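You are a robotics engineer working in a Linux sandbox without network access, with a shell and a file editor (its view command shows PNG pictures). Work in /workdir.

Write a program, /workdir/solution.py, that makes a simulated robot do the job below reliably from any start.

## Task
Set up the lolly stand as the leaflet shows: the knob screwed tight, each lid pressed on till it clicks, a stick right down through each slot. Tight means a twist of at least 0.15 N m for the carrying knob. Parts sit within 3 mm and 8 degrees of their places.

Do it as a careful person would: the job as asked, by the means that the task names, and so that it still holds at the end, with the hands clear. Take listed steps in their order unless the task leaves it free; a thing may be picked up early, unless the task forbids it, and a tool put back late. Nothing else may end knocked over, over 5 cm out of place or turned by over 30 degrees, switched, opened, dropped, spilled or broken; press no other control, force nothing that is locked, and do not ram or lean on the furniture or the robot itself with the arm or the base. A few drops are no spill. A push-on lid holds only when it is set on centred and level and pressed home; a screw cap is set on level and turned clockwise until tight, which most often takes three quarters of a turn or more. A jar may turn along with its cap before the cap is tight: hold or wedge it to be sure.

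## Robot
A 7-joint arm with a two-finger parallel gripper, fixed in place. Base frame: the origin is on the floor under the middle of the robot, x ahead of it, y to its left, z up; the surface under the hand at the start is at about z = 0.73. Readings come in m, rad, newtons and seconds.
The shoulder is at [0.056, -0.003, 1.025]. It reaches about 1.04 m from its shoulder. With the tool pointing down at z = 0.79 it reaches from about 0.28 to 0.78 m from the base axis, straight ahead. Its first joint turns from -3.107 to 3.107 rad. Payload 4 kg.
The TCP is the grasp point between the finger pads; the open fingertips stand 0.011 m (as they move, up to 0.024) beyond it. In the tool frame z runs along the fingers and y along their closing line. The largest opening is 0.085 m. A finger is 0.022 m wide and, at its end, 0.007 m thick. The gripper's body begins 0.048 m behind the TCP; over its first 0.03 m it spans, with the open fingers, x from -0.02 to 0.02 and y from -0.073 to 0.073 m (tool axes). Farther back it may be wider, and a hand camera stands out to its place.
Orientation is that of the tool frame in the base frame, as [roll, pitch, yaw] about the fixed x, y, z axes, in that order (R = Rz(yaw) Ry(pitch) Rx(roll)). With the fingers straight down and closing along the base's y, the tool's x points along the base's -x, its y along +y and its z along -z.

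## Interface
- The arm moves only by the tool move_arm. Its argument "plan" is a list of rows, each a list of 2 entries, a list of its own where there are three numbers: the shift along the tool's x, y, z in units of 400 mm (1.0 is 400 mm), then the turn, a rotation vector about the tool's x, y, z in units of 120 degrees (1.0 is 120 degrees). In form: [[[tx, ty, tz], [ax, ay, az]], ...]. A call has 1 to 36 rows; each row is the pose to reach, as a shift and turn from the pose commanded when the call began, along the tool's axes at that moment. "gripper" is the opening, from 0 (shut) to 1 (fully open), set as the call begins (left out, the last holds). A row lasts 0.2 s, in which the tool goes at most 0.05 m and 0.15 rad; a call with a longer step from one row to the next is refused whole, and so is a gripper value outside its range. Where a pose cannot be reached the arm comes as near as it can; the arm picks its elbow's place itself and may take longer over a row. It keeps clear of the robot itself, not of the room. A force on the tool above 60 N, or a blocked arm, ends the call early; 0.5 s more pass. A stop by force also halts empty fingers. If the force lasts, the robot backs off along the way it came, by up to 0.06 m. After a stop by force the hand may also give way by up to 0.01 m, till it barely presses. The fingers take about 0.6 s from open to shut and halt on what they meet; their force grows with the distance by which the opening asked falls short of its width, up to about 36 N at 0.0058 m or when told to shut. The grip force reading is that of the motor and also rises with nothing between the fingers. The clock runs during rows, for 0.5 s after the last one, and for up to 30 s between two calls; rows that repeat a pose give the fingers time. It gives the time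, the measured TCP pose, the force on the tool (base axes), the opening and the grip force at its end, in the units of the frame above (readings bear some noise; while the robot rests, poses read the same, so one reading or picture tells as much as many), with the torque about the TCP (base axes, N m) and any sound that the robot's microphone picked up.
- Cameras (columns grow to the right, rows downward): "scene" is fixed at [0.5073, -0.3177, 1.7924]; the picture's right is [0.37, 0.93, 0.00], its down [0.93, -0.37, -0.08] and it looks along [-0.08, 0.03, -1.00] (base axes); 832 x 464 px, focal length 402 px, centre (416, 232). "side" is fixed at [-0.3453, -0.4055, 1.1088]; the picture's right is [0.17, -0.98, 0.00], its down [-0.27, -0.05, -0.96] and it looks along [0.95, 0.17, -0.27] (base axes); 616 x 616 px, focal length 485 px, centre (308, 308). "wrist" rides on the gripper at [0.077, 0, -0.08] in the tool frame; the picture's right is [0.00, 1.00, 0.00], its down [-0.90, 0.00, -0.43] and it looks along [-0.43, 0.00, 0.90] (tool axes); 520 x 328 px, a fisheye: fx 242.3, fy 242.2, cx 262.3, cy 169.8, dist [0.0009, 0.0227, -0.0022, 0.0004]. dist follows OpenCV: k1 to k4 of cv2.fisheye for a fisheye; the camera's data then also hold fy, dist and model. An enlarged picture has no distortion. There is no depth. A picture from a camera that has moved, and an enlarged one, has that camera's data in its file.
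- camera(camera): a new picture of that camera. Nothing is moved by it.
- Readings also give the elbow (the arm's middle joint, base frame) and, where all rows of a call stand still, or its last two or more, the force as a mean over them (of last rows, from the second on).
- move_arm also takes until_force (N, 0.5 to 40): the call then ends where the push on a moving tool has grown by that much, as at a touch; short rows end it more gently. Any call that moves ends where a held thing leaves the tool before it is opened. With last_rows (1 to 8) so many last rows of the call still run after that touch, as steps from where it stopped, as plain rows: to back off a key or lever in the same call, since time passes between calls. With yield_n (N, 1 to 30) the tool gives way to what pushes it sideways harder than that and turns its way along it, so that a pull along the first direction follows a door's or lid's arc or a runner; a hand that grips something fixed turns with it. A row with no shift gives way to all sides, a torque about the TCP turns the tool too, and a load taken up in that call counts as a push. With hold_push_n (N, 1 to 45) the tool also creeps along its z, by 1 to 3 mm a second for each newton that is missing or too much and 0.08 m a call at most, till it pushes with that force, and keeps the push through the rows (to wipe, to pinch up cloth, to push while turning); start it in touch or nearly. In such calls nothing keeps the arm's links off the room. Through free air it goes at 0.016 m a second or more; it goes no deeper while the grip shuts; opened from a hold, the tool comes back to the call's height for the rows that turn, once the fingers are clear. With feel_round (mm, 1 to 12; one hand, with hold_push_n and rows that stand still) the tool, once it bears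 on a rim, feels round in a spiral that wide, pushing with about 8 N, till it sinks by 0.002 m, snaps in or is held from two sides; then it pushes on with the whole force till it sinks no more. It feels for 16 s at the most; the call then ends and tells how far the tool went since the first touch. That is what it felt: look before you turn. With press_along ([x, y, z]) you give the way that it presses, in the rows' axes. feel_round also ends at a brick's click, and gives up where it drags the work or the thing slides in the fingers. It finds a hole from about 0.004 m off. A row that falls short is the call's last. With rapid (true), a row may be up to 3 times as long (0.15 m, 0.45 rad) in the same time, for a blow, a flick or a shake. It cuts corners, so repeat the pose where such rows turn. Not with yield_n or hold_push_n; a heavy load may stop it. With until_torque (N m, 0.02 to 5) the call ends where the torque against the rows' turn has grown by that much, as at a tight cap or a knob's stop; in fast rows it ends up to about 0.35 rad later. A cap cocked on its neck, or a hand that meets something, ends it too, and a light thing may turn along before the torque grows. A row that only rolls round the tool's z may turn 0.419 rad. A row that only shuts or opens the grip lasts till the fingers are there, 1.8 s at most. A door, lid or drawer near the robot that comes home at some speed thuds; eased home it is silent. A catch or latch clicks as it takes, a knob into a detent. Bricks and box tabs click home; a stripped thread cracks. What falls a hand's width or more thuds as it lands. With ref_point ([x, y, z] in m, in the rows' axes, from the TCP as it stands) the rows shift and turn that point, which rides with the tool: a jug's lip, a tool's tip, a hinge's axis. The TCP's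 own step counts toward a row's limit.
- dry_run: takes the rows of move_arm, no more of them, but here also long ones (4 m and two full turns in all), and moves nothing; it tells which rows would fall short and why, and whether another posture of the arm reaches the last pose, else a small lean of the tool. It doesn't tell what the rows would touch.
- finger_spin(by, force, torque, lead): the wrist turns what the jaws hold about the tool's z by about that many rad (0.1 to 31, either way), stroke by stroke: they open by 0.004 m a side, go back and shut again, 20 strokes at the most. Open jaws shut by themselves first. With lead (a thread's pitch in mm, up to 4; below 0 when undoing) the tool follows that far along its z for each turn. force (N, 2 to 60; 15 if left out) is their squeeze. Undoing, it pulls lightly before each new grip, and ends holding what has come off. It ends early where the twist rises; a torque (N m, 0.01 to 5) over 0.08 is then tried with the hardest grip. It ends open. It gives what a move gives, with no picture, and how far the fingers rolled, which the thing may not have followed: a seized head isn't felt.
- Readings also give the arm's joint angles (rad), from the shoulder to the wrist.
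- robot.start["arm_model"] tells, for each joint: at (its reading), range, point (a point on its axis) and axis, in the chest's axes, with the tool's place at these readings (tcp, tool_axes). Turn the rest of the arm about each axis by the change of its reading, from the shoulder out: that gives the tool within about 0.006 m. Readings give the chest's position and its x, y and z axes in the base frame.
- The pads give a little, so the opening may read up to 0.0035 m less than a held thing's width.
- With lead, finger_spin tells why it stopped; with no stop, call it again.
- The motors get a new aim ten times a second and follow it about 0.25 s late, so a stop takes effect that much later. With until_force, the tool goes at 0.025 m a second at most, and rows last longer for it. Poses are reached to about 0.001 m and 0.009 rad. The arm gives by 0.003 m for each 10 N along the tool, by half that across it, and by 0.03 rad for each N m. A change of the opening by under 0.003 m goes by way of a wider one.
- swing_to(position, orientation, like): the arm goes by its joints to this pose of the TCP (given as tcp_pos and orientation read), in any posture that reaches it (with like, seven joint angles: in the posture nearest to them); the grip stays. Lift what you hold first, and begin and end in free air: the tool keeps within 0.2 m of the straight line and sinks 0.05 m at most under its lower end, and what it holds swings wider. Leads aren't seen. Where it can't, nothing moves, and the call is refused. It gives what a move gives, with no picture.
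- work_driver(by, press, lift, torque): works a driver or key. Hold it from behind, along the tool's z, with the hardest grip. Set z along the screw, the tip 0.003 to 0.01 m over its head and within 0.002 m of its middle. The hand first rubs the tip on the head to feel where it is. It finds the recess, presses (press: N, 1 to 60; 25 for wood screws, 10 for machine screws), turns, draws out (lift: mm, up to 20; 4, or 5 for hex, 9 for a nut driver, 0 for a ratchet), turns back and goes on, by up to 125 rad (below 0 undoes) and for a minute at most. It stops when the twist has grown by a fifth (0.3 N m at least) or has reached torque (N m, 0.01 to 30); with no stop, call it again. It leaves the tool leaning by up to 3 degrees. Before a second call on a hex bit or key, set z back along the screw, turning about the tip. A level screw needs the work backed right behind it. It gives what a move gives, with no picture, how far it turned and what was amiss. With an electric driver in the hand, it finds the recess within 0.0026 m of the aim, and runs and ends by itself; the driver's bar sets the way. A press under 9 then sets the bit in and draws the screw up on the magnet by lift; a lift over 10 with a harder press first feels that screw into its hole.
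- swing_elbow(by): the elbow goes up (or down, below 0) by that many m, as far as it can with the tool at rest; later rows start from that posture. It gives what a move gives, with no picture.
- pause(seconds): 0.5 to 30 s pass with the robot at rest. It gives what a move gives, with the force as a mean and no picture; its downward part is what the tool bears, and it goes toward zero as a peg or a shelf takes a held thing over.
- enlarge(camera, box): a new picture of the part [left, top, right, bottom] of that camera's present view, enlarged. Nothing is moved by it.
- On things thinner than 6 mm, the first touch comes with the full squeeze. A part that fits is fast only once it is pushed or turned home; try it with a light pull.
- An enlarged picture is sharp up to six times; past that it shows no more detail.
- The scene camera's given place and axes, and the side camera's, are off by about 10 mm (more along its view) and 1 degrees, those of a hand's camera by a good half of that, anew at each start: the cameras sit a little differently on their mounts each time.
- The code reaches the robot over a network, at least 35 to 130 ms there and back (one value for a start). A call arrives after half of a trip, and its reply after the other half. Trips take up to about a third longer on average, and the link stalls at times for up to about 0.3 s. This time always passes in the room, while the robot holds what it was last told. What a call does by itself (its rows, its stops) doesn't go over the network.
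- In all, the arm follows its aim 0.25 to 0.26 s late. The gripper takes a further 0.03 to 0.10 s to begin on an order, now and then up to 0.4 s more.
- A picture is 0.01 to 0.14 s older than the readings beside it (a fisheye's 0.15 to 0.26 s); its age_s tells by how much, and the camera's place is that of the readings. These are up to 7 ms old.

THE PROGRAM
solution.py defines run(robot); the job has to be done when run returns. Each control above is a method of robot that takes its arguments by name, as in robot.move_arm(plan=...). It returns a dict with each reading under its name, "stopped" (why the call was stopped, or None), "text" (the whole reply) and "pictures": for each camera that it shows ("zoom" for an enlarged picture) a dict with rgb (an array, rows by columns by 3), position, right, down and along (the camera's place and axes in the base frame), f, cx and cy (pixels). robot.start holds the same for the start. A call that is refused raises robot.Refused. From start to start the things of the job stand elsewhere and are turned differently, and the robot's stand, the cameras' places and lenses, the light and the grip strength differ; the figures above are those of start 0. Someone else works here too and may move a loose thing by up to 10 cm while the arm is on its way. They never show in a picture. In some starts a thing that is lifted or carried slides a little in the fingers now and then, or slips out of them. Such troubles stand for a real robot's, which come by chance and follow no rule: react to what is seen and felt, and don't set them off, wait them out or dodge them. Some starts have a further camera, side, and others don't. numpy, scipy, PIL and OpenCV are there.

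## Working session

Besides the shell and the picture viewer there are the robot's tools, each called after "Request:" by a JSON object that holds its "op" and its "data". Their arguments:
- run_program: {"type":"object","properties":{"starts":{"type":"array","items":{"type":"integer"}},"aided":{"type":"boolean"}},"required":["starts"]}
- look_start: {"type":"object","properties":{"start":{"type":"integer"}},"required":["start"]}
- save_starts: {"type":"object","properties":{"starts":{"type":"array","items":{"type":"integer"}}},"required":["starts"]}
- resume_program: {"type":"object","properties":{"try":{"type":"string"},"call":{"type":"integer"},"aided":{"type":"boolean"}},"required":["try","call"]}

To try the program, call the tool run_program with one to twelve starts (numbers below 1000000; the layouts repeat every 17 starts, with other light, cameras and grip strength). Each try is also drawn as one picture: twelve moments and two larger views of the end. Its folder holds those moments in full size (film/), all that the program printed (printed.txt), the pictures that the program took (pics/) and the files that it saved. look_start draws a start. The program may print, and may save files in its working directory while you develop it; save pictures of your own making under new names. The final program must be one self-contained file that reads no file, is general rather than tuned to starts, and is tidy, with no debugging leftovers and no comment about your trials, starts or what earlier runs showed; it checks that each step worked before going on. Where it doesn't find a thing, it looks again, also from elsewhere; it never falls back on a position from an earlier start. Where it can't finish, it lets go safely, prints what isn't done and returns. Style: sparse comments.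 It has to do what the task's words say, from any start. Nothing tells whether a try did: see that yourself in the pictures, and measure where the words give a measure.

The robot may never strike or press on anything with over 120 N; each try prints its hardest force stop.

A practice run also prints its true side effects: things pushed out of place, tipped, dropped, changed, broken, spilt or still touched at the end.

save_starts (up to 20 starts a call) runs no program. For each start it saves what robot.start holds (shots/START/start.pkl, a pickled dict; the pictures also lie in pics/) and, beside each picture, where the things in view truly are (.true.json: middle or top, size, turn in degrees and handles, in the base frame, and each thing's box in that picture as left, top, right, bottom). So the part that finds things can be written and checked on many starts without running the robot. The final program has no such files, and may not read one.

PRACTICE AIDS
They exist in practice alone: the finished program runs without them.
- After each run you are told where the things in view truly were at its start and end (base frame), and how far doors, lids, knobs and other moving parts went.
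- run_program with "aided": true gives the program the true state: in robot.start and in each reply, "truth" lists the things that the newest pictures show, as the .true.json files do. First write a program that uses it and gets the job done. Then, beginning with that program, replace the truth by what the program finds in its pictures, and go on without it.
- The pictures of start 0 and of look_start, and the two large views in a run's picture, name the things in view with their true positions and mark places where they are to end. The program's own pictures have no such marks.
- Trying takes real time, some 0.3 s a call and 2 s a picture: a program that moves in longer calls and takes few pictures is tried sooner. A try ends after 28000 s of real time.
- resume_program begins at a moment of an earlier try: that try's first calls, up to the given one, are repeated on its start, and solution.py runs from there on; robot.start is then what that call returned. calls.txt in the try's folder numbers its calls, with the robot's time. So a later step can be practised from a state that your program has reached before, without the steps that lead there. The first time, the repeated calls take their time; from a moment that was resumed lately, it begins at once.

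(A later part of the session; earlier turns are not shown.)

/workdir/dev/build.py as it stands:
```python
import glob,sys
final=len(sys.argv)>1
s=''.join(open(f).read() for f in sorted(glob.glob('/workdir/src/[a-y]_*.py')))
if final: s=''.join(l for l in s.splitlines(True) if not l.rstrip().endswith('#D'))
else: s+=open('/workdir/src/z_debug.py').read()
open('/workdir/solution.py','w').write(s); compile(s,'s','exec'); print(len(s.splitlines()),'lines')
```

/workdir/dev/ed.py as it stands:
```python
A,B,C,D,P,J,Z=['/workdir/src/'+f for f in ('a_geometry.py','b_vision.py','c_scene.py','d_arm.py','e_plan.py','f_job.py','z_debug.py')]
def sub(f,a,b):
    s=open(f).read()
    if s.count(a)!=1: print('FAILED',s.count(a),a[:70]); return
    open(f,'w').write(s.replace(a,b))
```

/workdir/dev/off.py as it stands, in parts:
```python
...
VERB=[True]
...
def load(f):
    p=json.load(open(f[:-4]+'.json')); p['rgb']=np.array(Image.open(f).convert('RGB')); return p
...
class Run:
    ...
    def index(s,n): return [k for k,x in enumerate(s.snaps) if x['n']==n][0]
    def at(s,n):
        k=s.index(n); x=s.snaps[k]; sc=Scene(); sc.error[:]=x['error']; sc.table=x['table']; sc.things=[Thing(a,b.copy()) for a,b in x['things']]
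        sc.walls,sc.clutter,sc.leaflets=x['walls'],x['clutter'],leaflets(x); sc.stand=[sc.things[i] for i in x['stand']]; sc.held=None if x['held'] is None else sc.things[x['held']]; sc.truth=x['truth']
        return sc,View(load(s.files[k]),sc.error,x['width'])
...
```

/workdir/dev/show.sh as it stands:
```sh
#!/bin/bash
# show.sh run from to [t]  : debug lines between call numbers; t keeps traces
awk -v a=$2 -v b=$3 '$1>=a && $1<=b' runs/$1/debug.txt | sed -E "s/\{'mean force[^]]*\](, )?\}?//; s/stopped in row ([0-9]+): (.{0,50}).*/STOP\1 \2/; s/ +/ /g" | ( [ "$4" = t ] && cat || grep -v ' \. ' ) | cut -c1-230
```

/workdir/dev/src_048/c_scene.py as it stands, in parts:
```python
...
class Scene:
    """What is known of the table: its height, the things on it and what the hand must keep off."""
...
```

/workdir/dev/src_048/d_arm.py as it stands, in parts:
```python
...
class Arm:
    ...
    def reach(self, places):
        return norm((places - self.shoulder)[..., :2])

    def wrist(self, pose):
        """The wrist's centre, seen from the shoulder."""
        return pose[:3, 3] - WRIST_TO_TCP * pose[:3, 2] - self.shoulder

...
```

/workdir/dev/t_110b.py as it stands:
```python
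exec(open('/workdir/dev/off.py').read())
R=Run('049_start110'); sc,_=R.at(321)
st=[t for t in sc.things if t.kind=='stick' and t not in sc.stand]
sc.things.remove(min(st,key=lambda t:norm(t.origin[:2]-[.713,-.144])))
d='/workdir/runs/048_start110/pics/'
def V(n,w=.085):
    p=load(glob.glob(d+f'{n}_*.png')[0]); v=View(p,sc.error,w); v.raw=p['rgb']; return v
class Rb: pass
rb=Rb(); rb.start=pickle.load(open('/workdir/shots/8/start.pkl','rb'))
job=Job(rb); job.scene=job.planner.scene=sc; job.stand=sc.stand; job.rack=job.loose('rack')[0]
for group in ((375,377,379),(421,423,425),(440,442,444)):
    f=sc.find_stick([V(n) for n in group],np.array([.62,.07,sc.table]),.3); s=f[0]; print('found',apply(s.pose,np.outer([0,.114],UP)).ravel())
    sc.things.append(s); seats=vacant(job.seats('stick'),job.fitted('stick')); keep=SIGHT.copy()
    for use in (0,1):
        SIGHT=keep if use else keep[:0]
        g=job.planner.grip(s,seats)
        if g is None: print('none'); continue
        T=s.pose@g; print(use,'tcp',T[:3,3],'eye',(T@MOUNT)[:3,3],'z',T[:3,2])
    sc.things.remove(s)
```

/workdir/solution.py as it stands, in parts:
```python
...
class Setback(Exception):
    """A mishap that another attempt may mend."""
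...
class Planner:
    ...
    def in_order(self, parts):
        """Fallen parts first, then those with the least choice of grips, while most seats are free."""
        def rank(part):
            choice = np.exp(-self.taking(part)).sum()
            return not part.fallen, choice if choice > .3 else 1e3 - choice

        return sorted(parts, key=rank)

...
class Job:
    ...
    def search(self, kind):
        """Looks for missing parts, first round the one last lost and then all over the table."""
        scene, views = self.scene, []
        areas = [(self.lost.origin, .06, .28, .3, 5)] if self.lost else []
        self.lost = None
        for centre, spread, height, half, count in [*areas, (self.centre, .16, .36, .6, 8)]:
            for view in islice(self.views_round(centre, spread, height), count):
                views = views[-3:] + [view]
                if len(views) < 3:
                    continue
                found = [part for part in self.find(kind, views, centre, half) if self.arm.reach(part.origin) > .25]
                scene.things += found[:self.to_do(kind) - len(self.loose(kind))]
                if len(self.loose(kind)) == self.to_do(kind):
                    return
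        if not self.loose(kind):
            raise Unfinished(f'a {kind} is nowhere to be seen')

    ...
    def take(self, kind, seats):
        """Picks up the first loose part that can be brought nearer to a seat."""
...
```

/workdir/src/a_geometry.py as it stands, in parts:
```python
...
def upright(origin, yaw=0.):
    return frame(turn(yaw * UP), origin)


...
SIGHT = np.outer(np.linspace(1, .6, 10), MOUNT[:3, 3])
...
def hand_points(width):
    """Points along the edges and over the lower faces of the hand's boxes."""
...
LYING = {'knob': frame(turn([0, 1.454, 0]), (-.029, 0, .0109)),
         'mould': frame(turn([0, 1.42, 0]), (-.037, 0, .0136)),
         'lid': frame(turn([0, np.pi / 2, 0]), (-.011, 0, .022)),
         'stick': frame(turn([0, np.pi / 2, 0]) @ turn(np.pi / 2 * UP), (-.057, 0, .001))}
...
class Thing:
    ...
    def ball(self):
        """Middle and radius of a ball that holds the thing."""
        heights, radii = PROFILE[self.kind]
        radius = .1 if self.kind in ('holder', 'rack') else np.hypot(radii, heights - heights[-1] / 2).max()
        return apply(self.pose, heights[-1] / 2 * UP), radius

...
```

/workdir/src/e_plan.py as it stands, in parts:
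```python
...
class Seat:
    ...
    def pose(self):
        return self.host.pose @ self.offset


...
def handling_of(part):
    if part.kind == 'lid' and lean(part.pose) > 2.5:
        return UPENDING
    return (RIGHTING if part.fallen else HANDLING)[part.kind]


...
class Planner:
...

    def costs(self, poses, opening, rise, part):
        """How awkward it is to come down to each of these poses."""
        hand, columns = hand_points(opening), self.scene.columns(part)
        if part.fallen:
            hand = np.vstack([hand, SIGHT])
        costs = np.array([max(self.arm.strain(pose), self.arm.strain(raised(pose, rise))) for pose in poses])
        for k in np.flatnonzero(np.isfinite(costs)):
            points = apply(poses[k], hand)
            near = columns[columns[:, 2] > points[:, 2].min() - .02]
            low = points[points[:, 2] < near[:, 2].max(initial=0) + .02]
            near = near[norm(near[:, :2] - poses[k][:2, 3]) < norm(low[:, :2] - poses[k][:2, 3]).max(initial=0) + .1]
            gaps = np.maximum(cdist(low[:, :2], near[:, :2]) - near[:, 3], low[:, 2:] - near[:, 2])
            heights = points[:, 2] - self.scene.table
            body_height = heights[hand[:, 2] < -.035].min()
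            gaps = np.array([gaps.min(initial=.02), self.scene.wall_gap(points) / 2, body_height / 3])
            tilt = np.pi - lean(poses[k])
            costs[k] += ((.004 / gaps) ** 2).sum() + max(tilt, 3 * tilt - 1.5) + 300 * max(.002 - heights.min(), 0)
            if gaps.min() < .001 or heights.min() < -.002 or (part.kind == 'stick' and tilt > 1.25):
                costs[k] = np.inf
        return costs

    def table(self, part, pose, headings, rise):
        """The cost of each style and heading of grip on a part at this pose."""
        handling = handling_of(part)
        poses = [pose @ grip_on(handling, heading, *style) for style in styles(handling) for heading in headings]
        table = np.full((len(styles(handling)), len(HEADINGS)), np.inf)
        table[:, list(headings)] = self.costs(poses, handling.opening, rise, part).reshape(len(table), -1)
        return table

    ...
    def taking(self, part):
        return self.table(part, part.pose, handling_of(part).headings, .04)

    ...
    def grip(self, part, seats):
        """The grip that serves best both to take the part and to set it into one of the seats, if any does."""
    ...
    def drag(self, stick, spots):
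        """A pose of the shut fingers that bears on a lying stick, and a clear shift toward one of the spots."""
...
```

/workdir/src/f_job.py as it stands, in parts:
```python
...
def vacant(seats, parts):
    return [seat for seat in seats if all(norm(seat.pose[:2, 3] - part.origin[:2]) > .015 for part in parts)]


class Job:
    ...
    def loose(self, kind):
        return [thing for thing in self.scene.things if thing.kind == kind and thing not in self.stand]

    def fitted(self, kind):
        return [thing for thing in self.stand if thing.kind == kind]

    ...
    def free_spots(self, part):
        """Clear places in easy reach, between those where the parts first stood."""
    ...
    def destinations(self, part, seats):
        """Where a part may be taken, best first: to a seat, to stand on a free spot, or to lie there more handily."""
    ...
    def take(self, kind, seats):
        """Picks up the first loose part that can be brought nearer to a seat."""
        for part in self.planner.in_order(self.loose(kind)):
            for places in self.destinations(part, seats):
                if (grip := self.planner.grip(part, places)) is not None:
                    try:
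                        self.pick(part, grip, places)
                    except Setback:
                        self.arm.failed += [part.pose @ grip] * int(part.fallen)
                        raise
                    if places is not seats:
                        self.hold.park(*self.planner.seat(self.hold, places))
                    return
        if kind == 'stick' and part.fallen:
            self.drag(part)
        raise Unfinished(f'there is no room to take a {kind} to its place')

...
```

View /workdir/runs/050_start110/film.png

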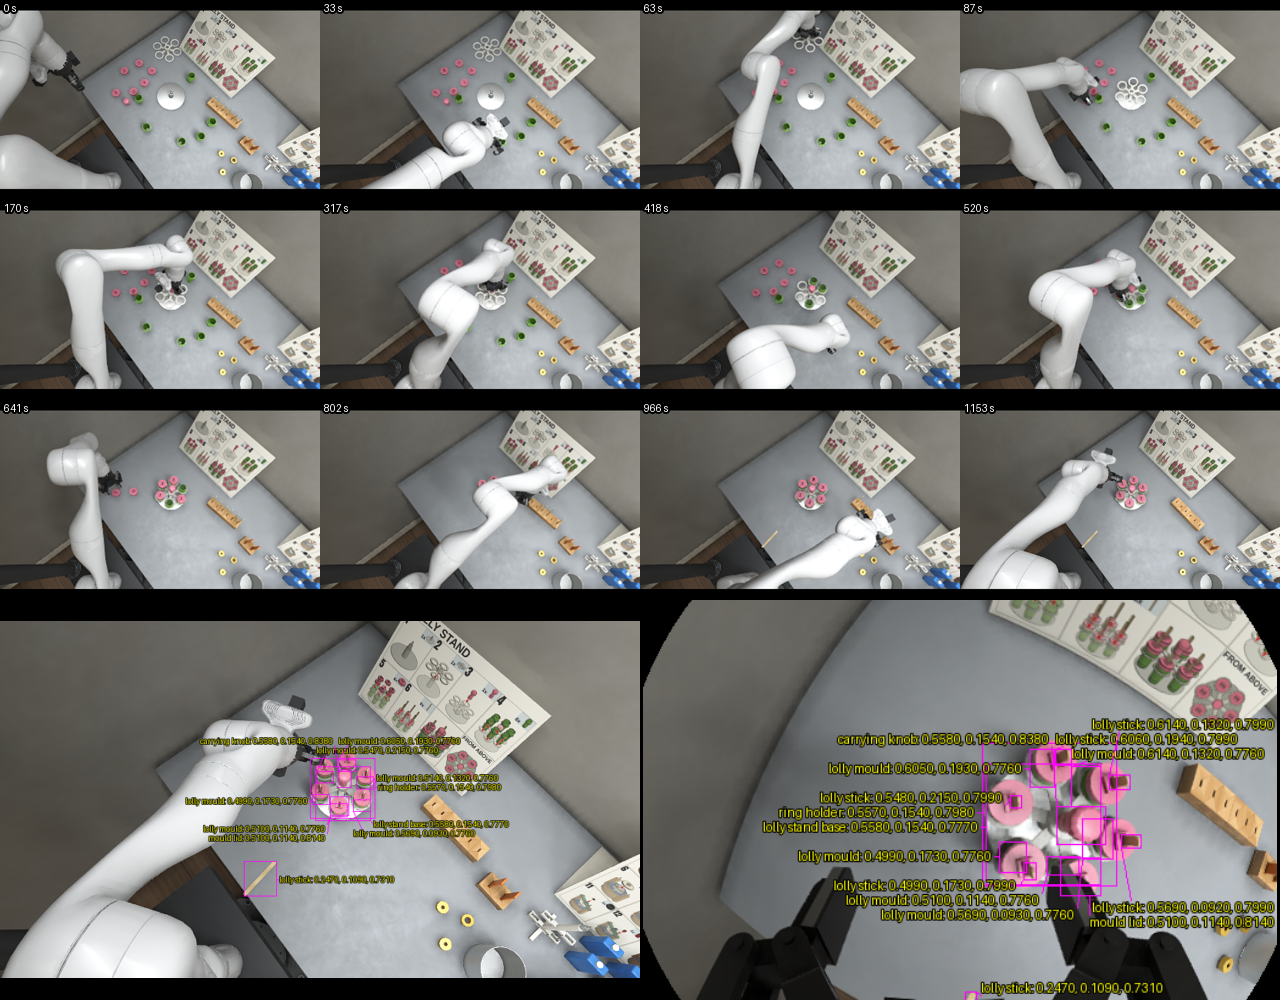

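```bash
cd /workdir && cat > /tmp/e2.py <<'EOF'
exec(open('/workdir/dev/ed.py').read())
sub(P, '''    def costs(self, poses, opening, rise, part):
        """How awkward it is to come down to each of these poses."""
        hand, columns = hand_points(opening), self.scene.columns(part)
        if part.fallen:
''', '''    def costs(self, poses, opening, rise, part, clear_sight=False):
        """How awkward it is to come down to each of these poses."""
        hand, columns = hand_points(opening), self.scene.columns(part)
        if clear_sight:
''')
sub(P, "def table(self, part, pose, headings, rise):", "def table(self, part, pose, headings, rise, clear_sight=False):")
sub(P, "self.costs(poses, handling.opening, rise, part).reshape", "self.costs(poses, handling.opening, rise, part, clear_sight).reshape")
sub(P, "handling_of(part).headings, .04)", "handling_of(part).headings, .04, clear_sight=part.fallen)")
sub(J, '''                        self.arm.failed += [part.pose @ grip] * int(part.fallen)
''', '''                        if part.fallen:
                            self.arm.failed.append(part.pose @ grip)
''')
EOF
python /tmp/e2.py && cat > dev/t_110c.py <<'EOF'
exec(open('/workdir/dev/off.py').read())
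R=Run('050_start110'); n=[x['n'] for x in R.snaps if x['n']>=166][0]
x=R.snaps[R.index(n)]
sc=Scene(); sc.error[:]=x['error']; sc.table=x['table']; sc.things=[Thing(a,b.copy()) for a,b in x['things']]
sc.walls,sc.clutter,sc.leaflets=x['walls'],x['clutter'],x['leaflets']; sc.stand=[sc.things[i] for i in x['stand']]
class Rb: pass
rb=Rb(); rb.start=pickle.load(open('/workdir/shots/8/start.pkl','rb'))
job=Job(rb); job.scene=job.planner.scene=sc; job.stand=sc.stand; job.rack=job.loose('rack')[0]
f=[s for s in Run('049_start110').snaps if any(k=='stick' for k,_ in s['things'])][0]
job.places=np.array([p[:3,3] for k,p in f['things'] if k!='stick'])
seats=vacant(job.seats('stick'),job.fitted('stick')); VERB[0]=False
for mid,yaw in (((.247,.109),9),((.247,.109),99),((.247,.109),50),((.25,0),90),((.26,0),0),((.23,.05),100)):
    s=Thing('stick',upright((*mid,sc.table),np.radians(yaw))@LYING['stick']); sc.things.append(s)
    out=[]
    for places in job.destinations(s,seats):
        g=job.planner.grip(s,places); out.append(None if g is None else np.round(job.arm.wrist(s.pose@g),2).tolist())
    print(mid,yaw,'reach',round(float(job.arm.reach(s.ball()[0])),3),out, 'drag', job.planner.drag(s,job.free_spots(s))[1]); sc.things.remove(s)
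EOF
python dev/t_110c.py; grep -h -E "^ *[0-9]+ +[0-9.]+ +(stick|mould|lid|knob) \[" runs/0[34]*/debug.txt | python -c "
import sys,re,numpy as np
for l in sys.stdin:
    m=re.findall(r'\[([^\]]*)\]',l)
    p=np.array(m[0].split(),float); sh=max(map(float,m[1].split())) if len(m)>1 else 0
    r=np.hypot(p[0]-.06,p[1])
    if r<.26 and sh>.55: print(np.round(p,3),round(r,3),sh)
" | sort | uniq -c | head -40; dev/show.sh 050_start110 22 35 t | cut -c1-170
```

```text
(0.247, 0.109) 9 reach 0.216 [[0.41, 0.14, -0.02], [0.24, 0.12, 0.03]] drag [0.0306 0.0739 0.    ]
(0.247, 0.109) 99 reach 0.216 [[0.23, -0.19, -0.08], [0.17, 0.19, 0.03]] drag [0.0306 0.0739 0.    ]
(0.247, 0.109) 50 reach 0.216 [[0.33, 0.28, -0.02], [0.22, 0.15, 0.03]] drag [0.0306 0.0739 0.    ]
(0.25, 0) 90 reach 0.19 [[0.19, 0.3, -0.08], [0.19, 0.18, 0.01]] drag [ 0.0739 -0.0306  0.    ]
(0.26, 0) 0 reach 0.2 [[0.43, -0.0, -0.02], [0.29, -0.0, 0.03]] drag [ 0.0739 -0.0306  0.    ]
(0.23, 0.05) 100 reach 0.177 [[0.12, 0.31, -0.05], [0.14, 0.23, 0.01]] drag [0.0306 0.0739 0.    ]
      1 [ 0.186 -0.067  0.717] 0.142 0.57
      1 [ 0.209 -0.104  0.796] 0.182 0.63
      1 [ 0.305 -0.054  0.76 ] 0.251 0.83
      1 [0.187 0.043 0.723] 0.134 0.61
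      1 [0.193 0.18  0.734] 0.224 0.65
      1 [0.195 0.02  0.745] 0.136 1.0
      1 [0.196 0.013 0.747] 0.136 0.72
      1 [0.196 0.018 0.748] 0.137 0.76
      1 [0.196 0.026 0.748] 0.138 0.87
      1 [0.196 0.06  0.748] 0.148 0.91
      1 [0.196 0.065 0.75 ] 0.151 0.88
      1 [0.196 0.066 0.752] 0.152 0.88
 22 825.3 . 22 {'gripper': 0.23529411764705882} [0.623 0.0705 0.7864] d [-2.7 -2.5 -0.2] F [-0.1, 0.4, -0.1] M -0.03 w 0.0197 j [-0.3 1.1 -0.8 1.2 0.5 1.2 1.9] 
 23 827.6 . elbow [ 0.0078 -0.1378 -0.045 ] [0.623 0.0706 0.7867] d [-2.7 -2.4 0.1] F [-0.1, 0.1, -0.1] M 0.05 w 0.0197 j [-0. 1. -0.1 1.2 -0.1 1.1 2.3] 
 24 827.6 located stick share 1.00 shift [-0.7 -0.8 0. ] turn [-0. -0. 0.2]
 24 827.6 vs truth stick [ 0.6 -0.3 -0.3] yaw 0.2 tilt 95.0 85
 25 830.1 . 6 {'until_force': 5} [0.6259 0.0718 0.7558] d [ 0.7 -0.6 5.2] F [-0.5, -0.6, 0.6] M -0.02 w 0.0197 j [-0. 1. -0.1 1.2 -0.1 1.1 2.3] STOP6 the force on the too
 26 830.9 . 1 {} [0.626 0.0719 0.7559] d [0.1 0.1 0.1] F [-0.2, -1.1, 1.3] M -0.01 w 0.0197 j [-0. 1. -0.1 1.2 -0.1 1.1 2.3] 
 27 830.9 located stick share 1.00 shift [-0.2 -0.3 0. ] turn [-0. -0. -0.]
 27 830.9 vs truth stick [ 0.4 -0.7 -0.3] yaw 0.2 tilt 95.0 85
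 28 832.7 . 4 {'gripper': 0.0} [0.626 0.0719 0.756 ] d [-0.2 0.3 0.1] F [0.9, 0.3, 0.5] M -0.01 w 0.01 j [-0. 1. -0.1 1.2 -0.1 1.1 2.3] 
 28 832.7 gripped 0.01
 28 832.7 under 0.0633
 29 836.0 . 9 {'until_force': 5} [0.667 0.0232 0.7578] d [-0.6 -0.5 -0.1] F [-0.7, 0.4, 0.1] M 0.0 w 0.01 j [-0.1 1.1 -0.1 0.9 -0.1 1.2 2.4] 
 29 836.0 seat costs [1.4548 1.4193 1.4628 1.5554 1.4402 1.4052 1.4424 1.5453 1.5419 1.4599 1.4526 1.5429 1.5455 1.4364 1.4584 1.4375 1.5437]
 30 838.1 . 6 {} [0.6648 0.0243 0.9134] d [-2.8 0.6 1.2] F [0.2, -0.6, 0.0] M 0.0 w 0.01 j [-0.1 1. -0.1 0.8 -0.1 1.6 2.3] 
 31 842.4 . 18 {} [0.379 0.3785 0.8038] d [-0.5 -1. 0.9] F [0.5, -0.3, 0.4] M -0.01 w 0.01 j [ 1.1 0.7 0.4 1.8 -0.5 0.6 0.5] 
 32 842.4 vs truth stick [-0.5 -0.2 1.4] yaw -0.7 tilt 90.1 91
 33 845.9 . 16 {'until_force': 3} [0.378 0.3796 0.7557] d [-1.5 0.1 10.8] F [0.5, -1.3, 0.2] M 0.03 w 0.01 j [ 1.1 0.8 0.3 1.9 -0.6 0.4 0.5] STOP14 the force on the tool 
 34 847.5 . 4 {'gripper': 0.23529411764705882} [0.378 0.3798 0.7557] d [ 0. 0.2 -0. ] F [0.4, 0.2, -0.2] M 0.01 w 0.02 j [ 1.1 0.8 0.3 1.9 -0.6 0.4 0.5] 
 35 848.9 . 4 {} [0.3785 0.3796 0.7964] d [ 0.5 -0. 0.7] F [0.1, 0.4, 0.8] M 0.03 w 0.02 j [ 1.1 0.7 0.4 1.8 -0.5 0.5 0.5] 
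 35 848.9 grip stick [0.43 0.4401 0.7307] style [ 0.103 -0.97 ] heading 0.8714 cost 7.7965
```

```bash
cd /workdir && cat > /tmp/e3.py <<'EOF'
exec(open('/workdir/dev/ed.py').read())
sub(J, "self.arm.reach(part.origin) > .25]", "self.arm.reach(part.origin) > .19]")
EOF
python /tmp/e3.py && python dev/build.py final && python dev/lint.py && awk 'length>120{print FILENAME": "FNR": "length}' solution.py; diff dev/final_048.py solution.py; cp solution.py dev/final_051.py
```

```text
1804 lines
undefined set()
1086 121 """Fallen parts first and those with the least choice of grips, while most seats are free; stubborn ones last."""
solution.py: 1086: 121
101a102,103
> # The first stretch of the camera's line of sight to the fingers.
> SIGHT = np.outer(np.linspace(1, .6, 10), MOUNT[:3, 3])
1038c1040
<     def costs(self, poses, opening, rise, part):
---
>     def costs(self, poses, opening, rise, part, clear_sight=False):
1040a1043,1044
>         if clear_sight:
>             hand = np.vstack([hand, SIGHT])
1057c1061
<     def table(self, part, pose, headings, rise):
---
>     def table(self, part, pose, headings, rise, clear_sight=False):
1062c1066
<         table[:, list(headings)] = self.costs(poses, handling.opening, rise, part).reshape(len(table), -1)
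---
>         table[:, list(headings)] = self.costs(poses, handling.opening, rise, part, clear_sight).reshape(len(table), -1)
1070c1074
<         return self.table(part, part.pose, handling_of(part).headings, .04)
---
>         return self.table(part, part.pose, handling_of(part).headings, .04, clear_sight=part.fallen)
1082c1086
<         """Fallen parts first, then those with the least choice of grips, while most seats are free."""
---
>         """Fallen parts first and those with the least choice of grips, while most seats are free; stubborn ones last."""
1085c1089,1090
<             return not part.fallen, choice if choice > .3 else 1e3 - choice
---
>             stubborn = part.fallen and sum(norm(pose[:3, 3] - part.ball()[0]) < .12 for pose in self.arm.failed) > 3
>             return stubborn, not part.fallen, choice if choice > .3 else 1e3 - choice
1378c1383
<                 found = [part for part in self.find(kind, views, centre, half) if self.arm.reach(part.origin) > .25]
---
>                 found = [part for part in self.find(kind, views, centre, half) if self.arm.reach(part.origin) > .19]
1714c1719,1724
<                     self.pick(part, grip, places)
---
>                     try:
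>                         self.pick(part, grip, places)
>                     except Setback:
>                         if part.fallen:
>                             self.arm.failed.append(part.pose @ grip)
>                         raise
```

```bash
cd /workdir && cat > /tmp/e4.py <<'EOF'
exec(open('/workdir/dev/ed.py').read())
sub(P, '"""Fallen parts first and those with the least choice of grips, while most seats are free; stubborn ones last."""', '"""Fallen parts and those with the least choice of grips first, while most seats are free; stubborn last."""')
EOF
python /tmp/e4.py && cat >> dev/t_110b.py <<'EOF'
sc.things.append(s); SIGHT=keep; VERB[0]=False
print([t.fallen for t in job.planner.in_order(job.loose('stick'))])
f=[x for x in R.snaps if any(k=='stick' for k,_ in x['things'])][0]
job.places=np.array([p[:3,3] for k,p in f['things'] if k!='stick'])
def pick(part,grip,places):
    print('pick',part.fallen,(part.pose@grip)[:3,3],(part.pose@grip)[:3,2]); raise Setback('x')
job.pick=pick
for _ in range(6):
    with suppress(Setback): job.take('stick',seats)
EOF
python dev/t_110b.py | tail -8 && python dev/build.py final && python dev/lint.py && cp solution.py dev/final_051.py && rm -rf dev/src_051 && cp -r src dev/src_051
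```

```text
none
[np.True_, np.False_, np.False_, np.False_, np.False_]
pick True [0.6261 0.0725 0.7573] [-0.1639  0.1946 -0.9671]
pick True [0.6261 0.0725 0.7573] [-0.1639  0.1946 -0.9671]
pick True [0.6261 0.0725 0.7573] [-0.1639  0.1946 -0.9671]
pick True [0.6312 0.0664 0.7575] [-0.3406  0.4046 -0.8487]
pick False [ 0.7057 -0.0788  0.8563] [-0. -0. -1.]
pick False [ 0.7057 -0.0788  0.8563] [-0. -0. -1.]
1804 lines
undefined set()
```

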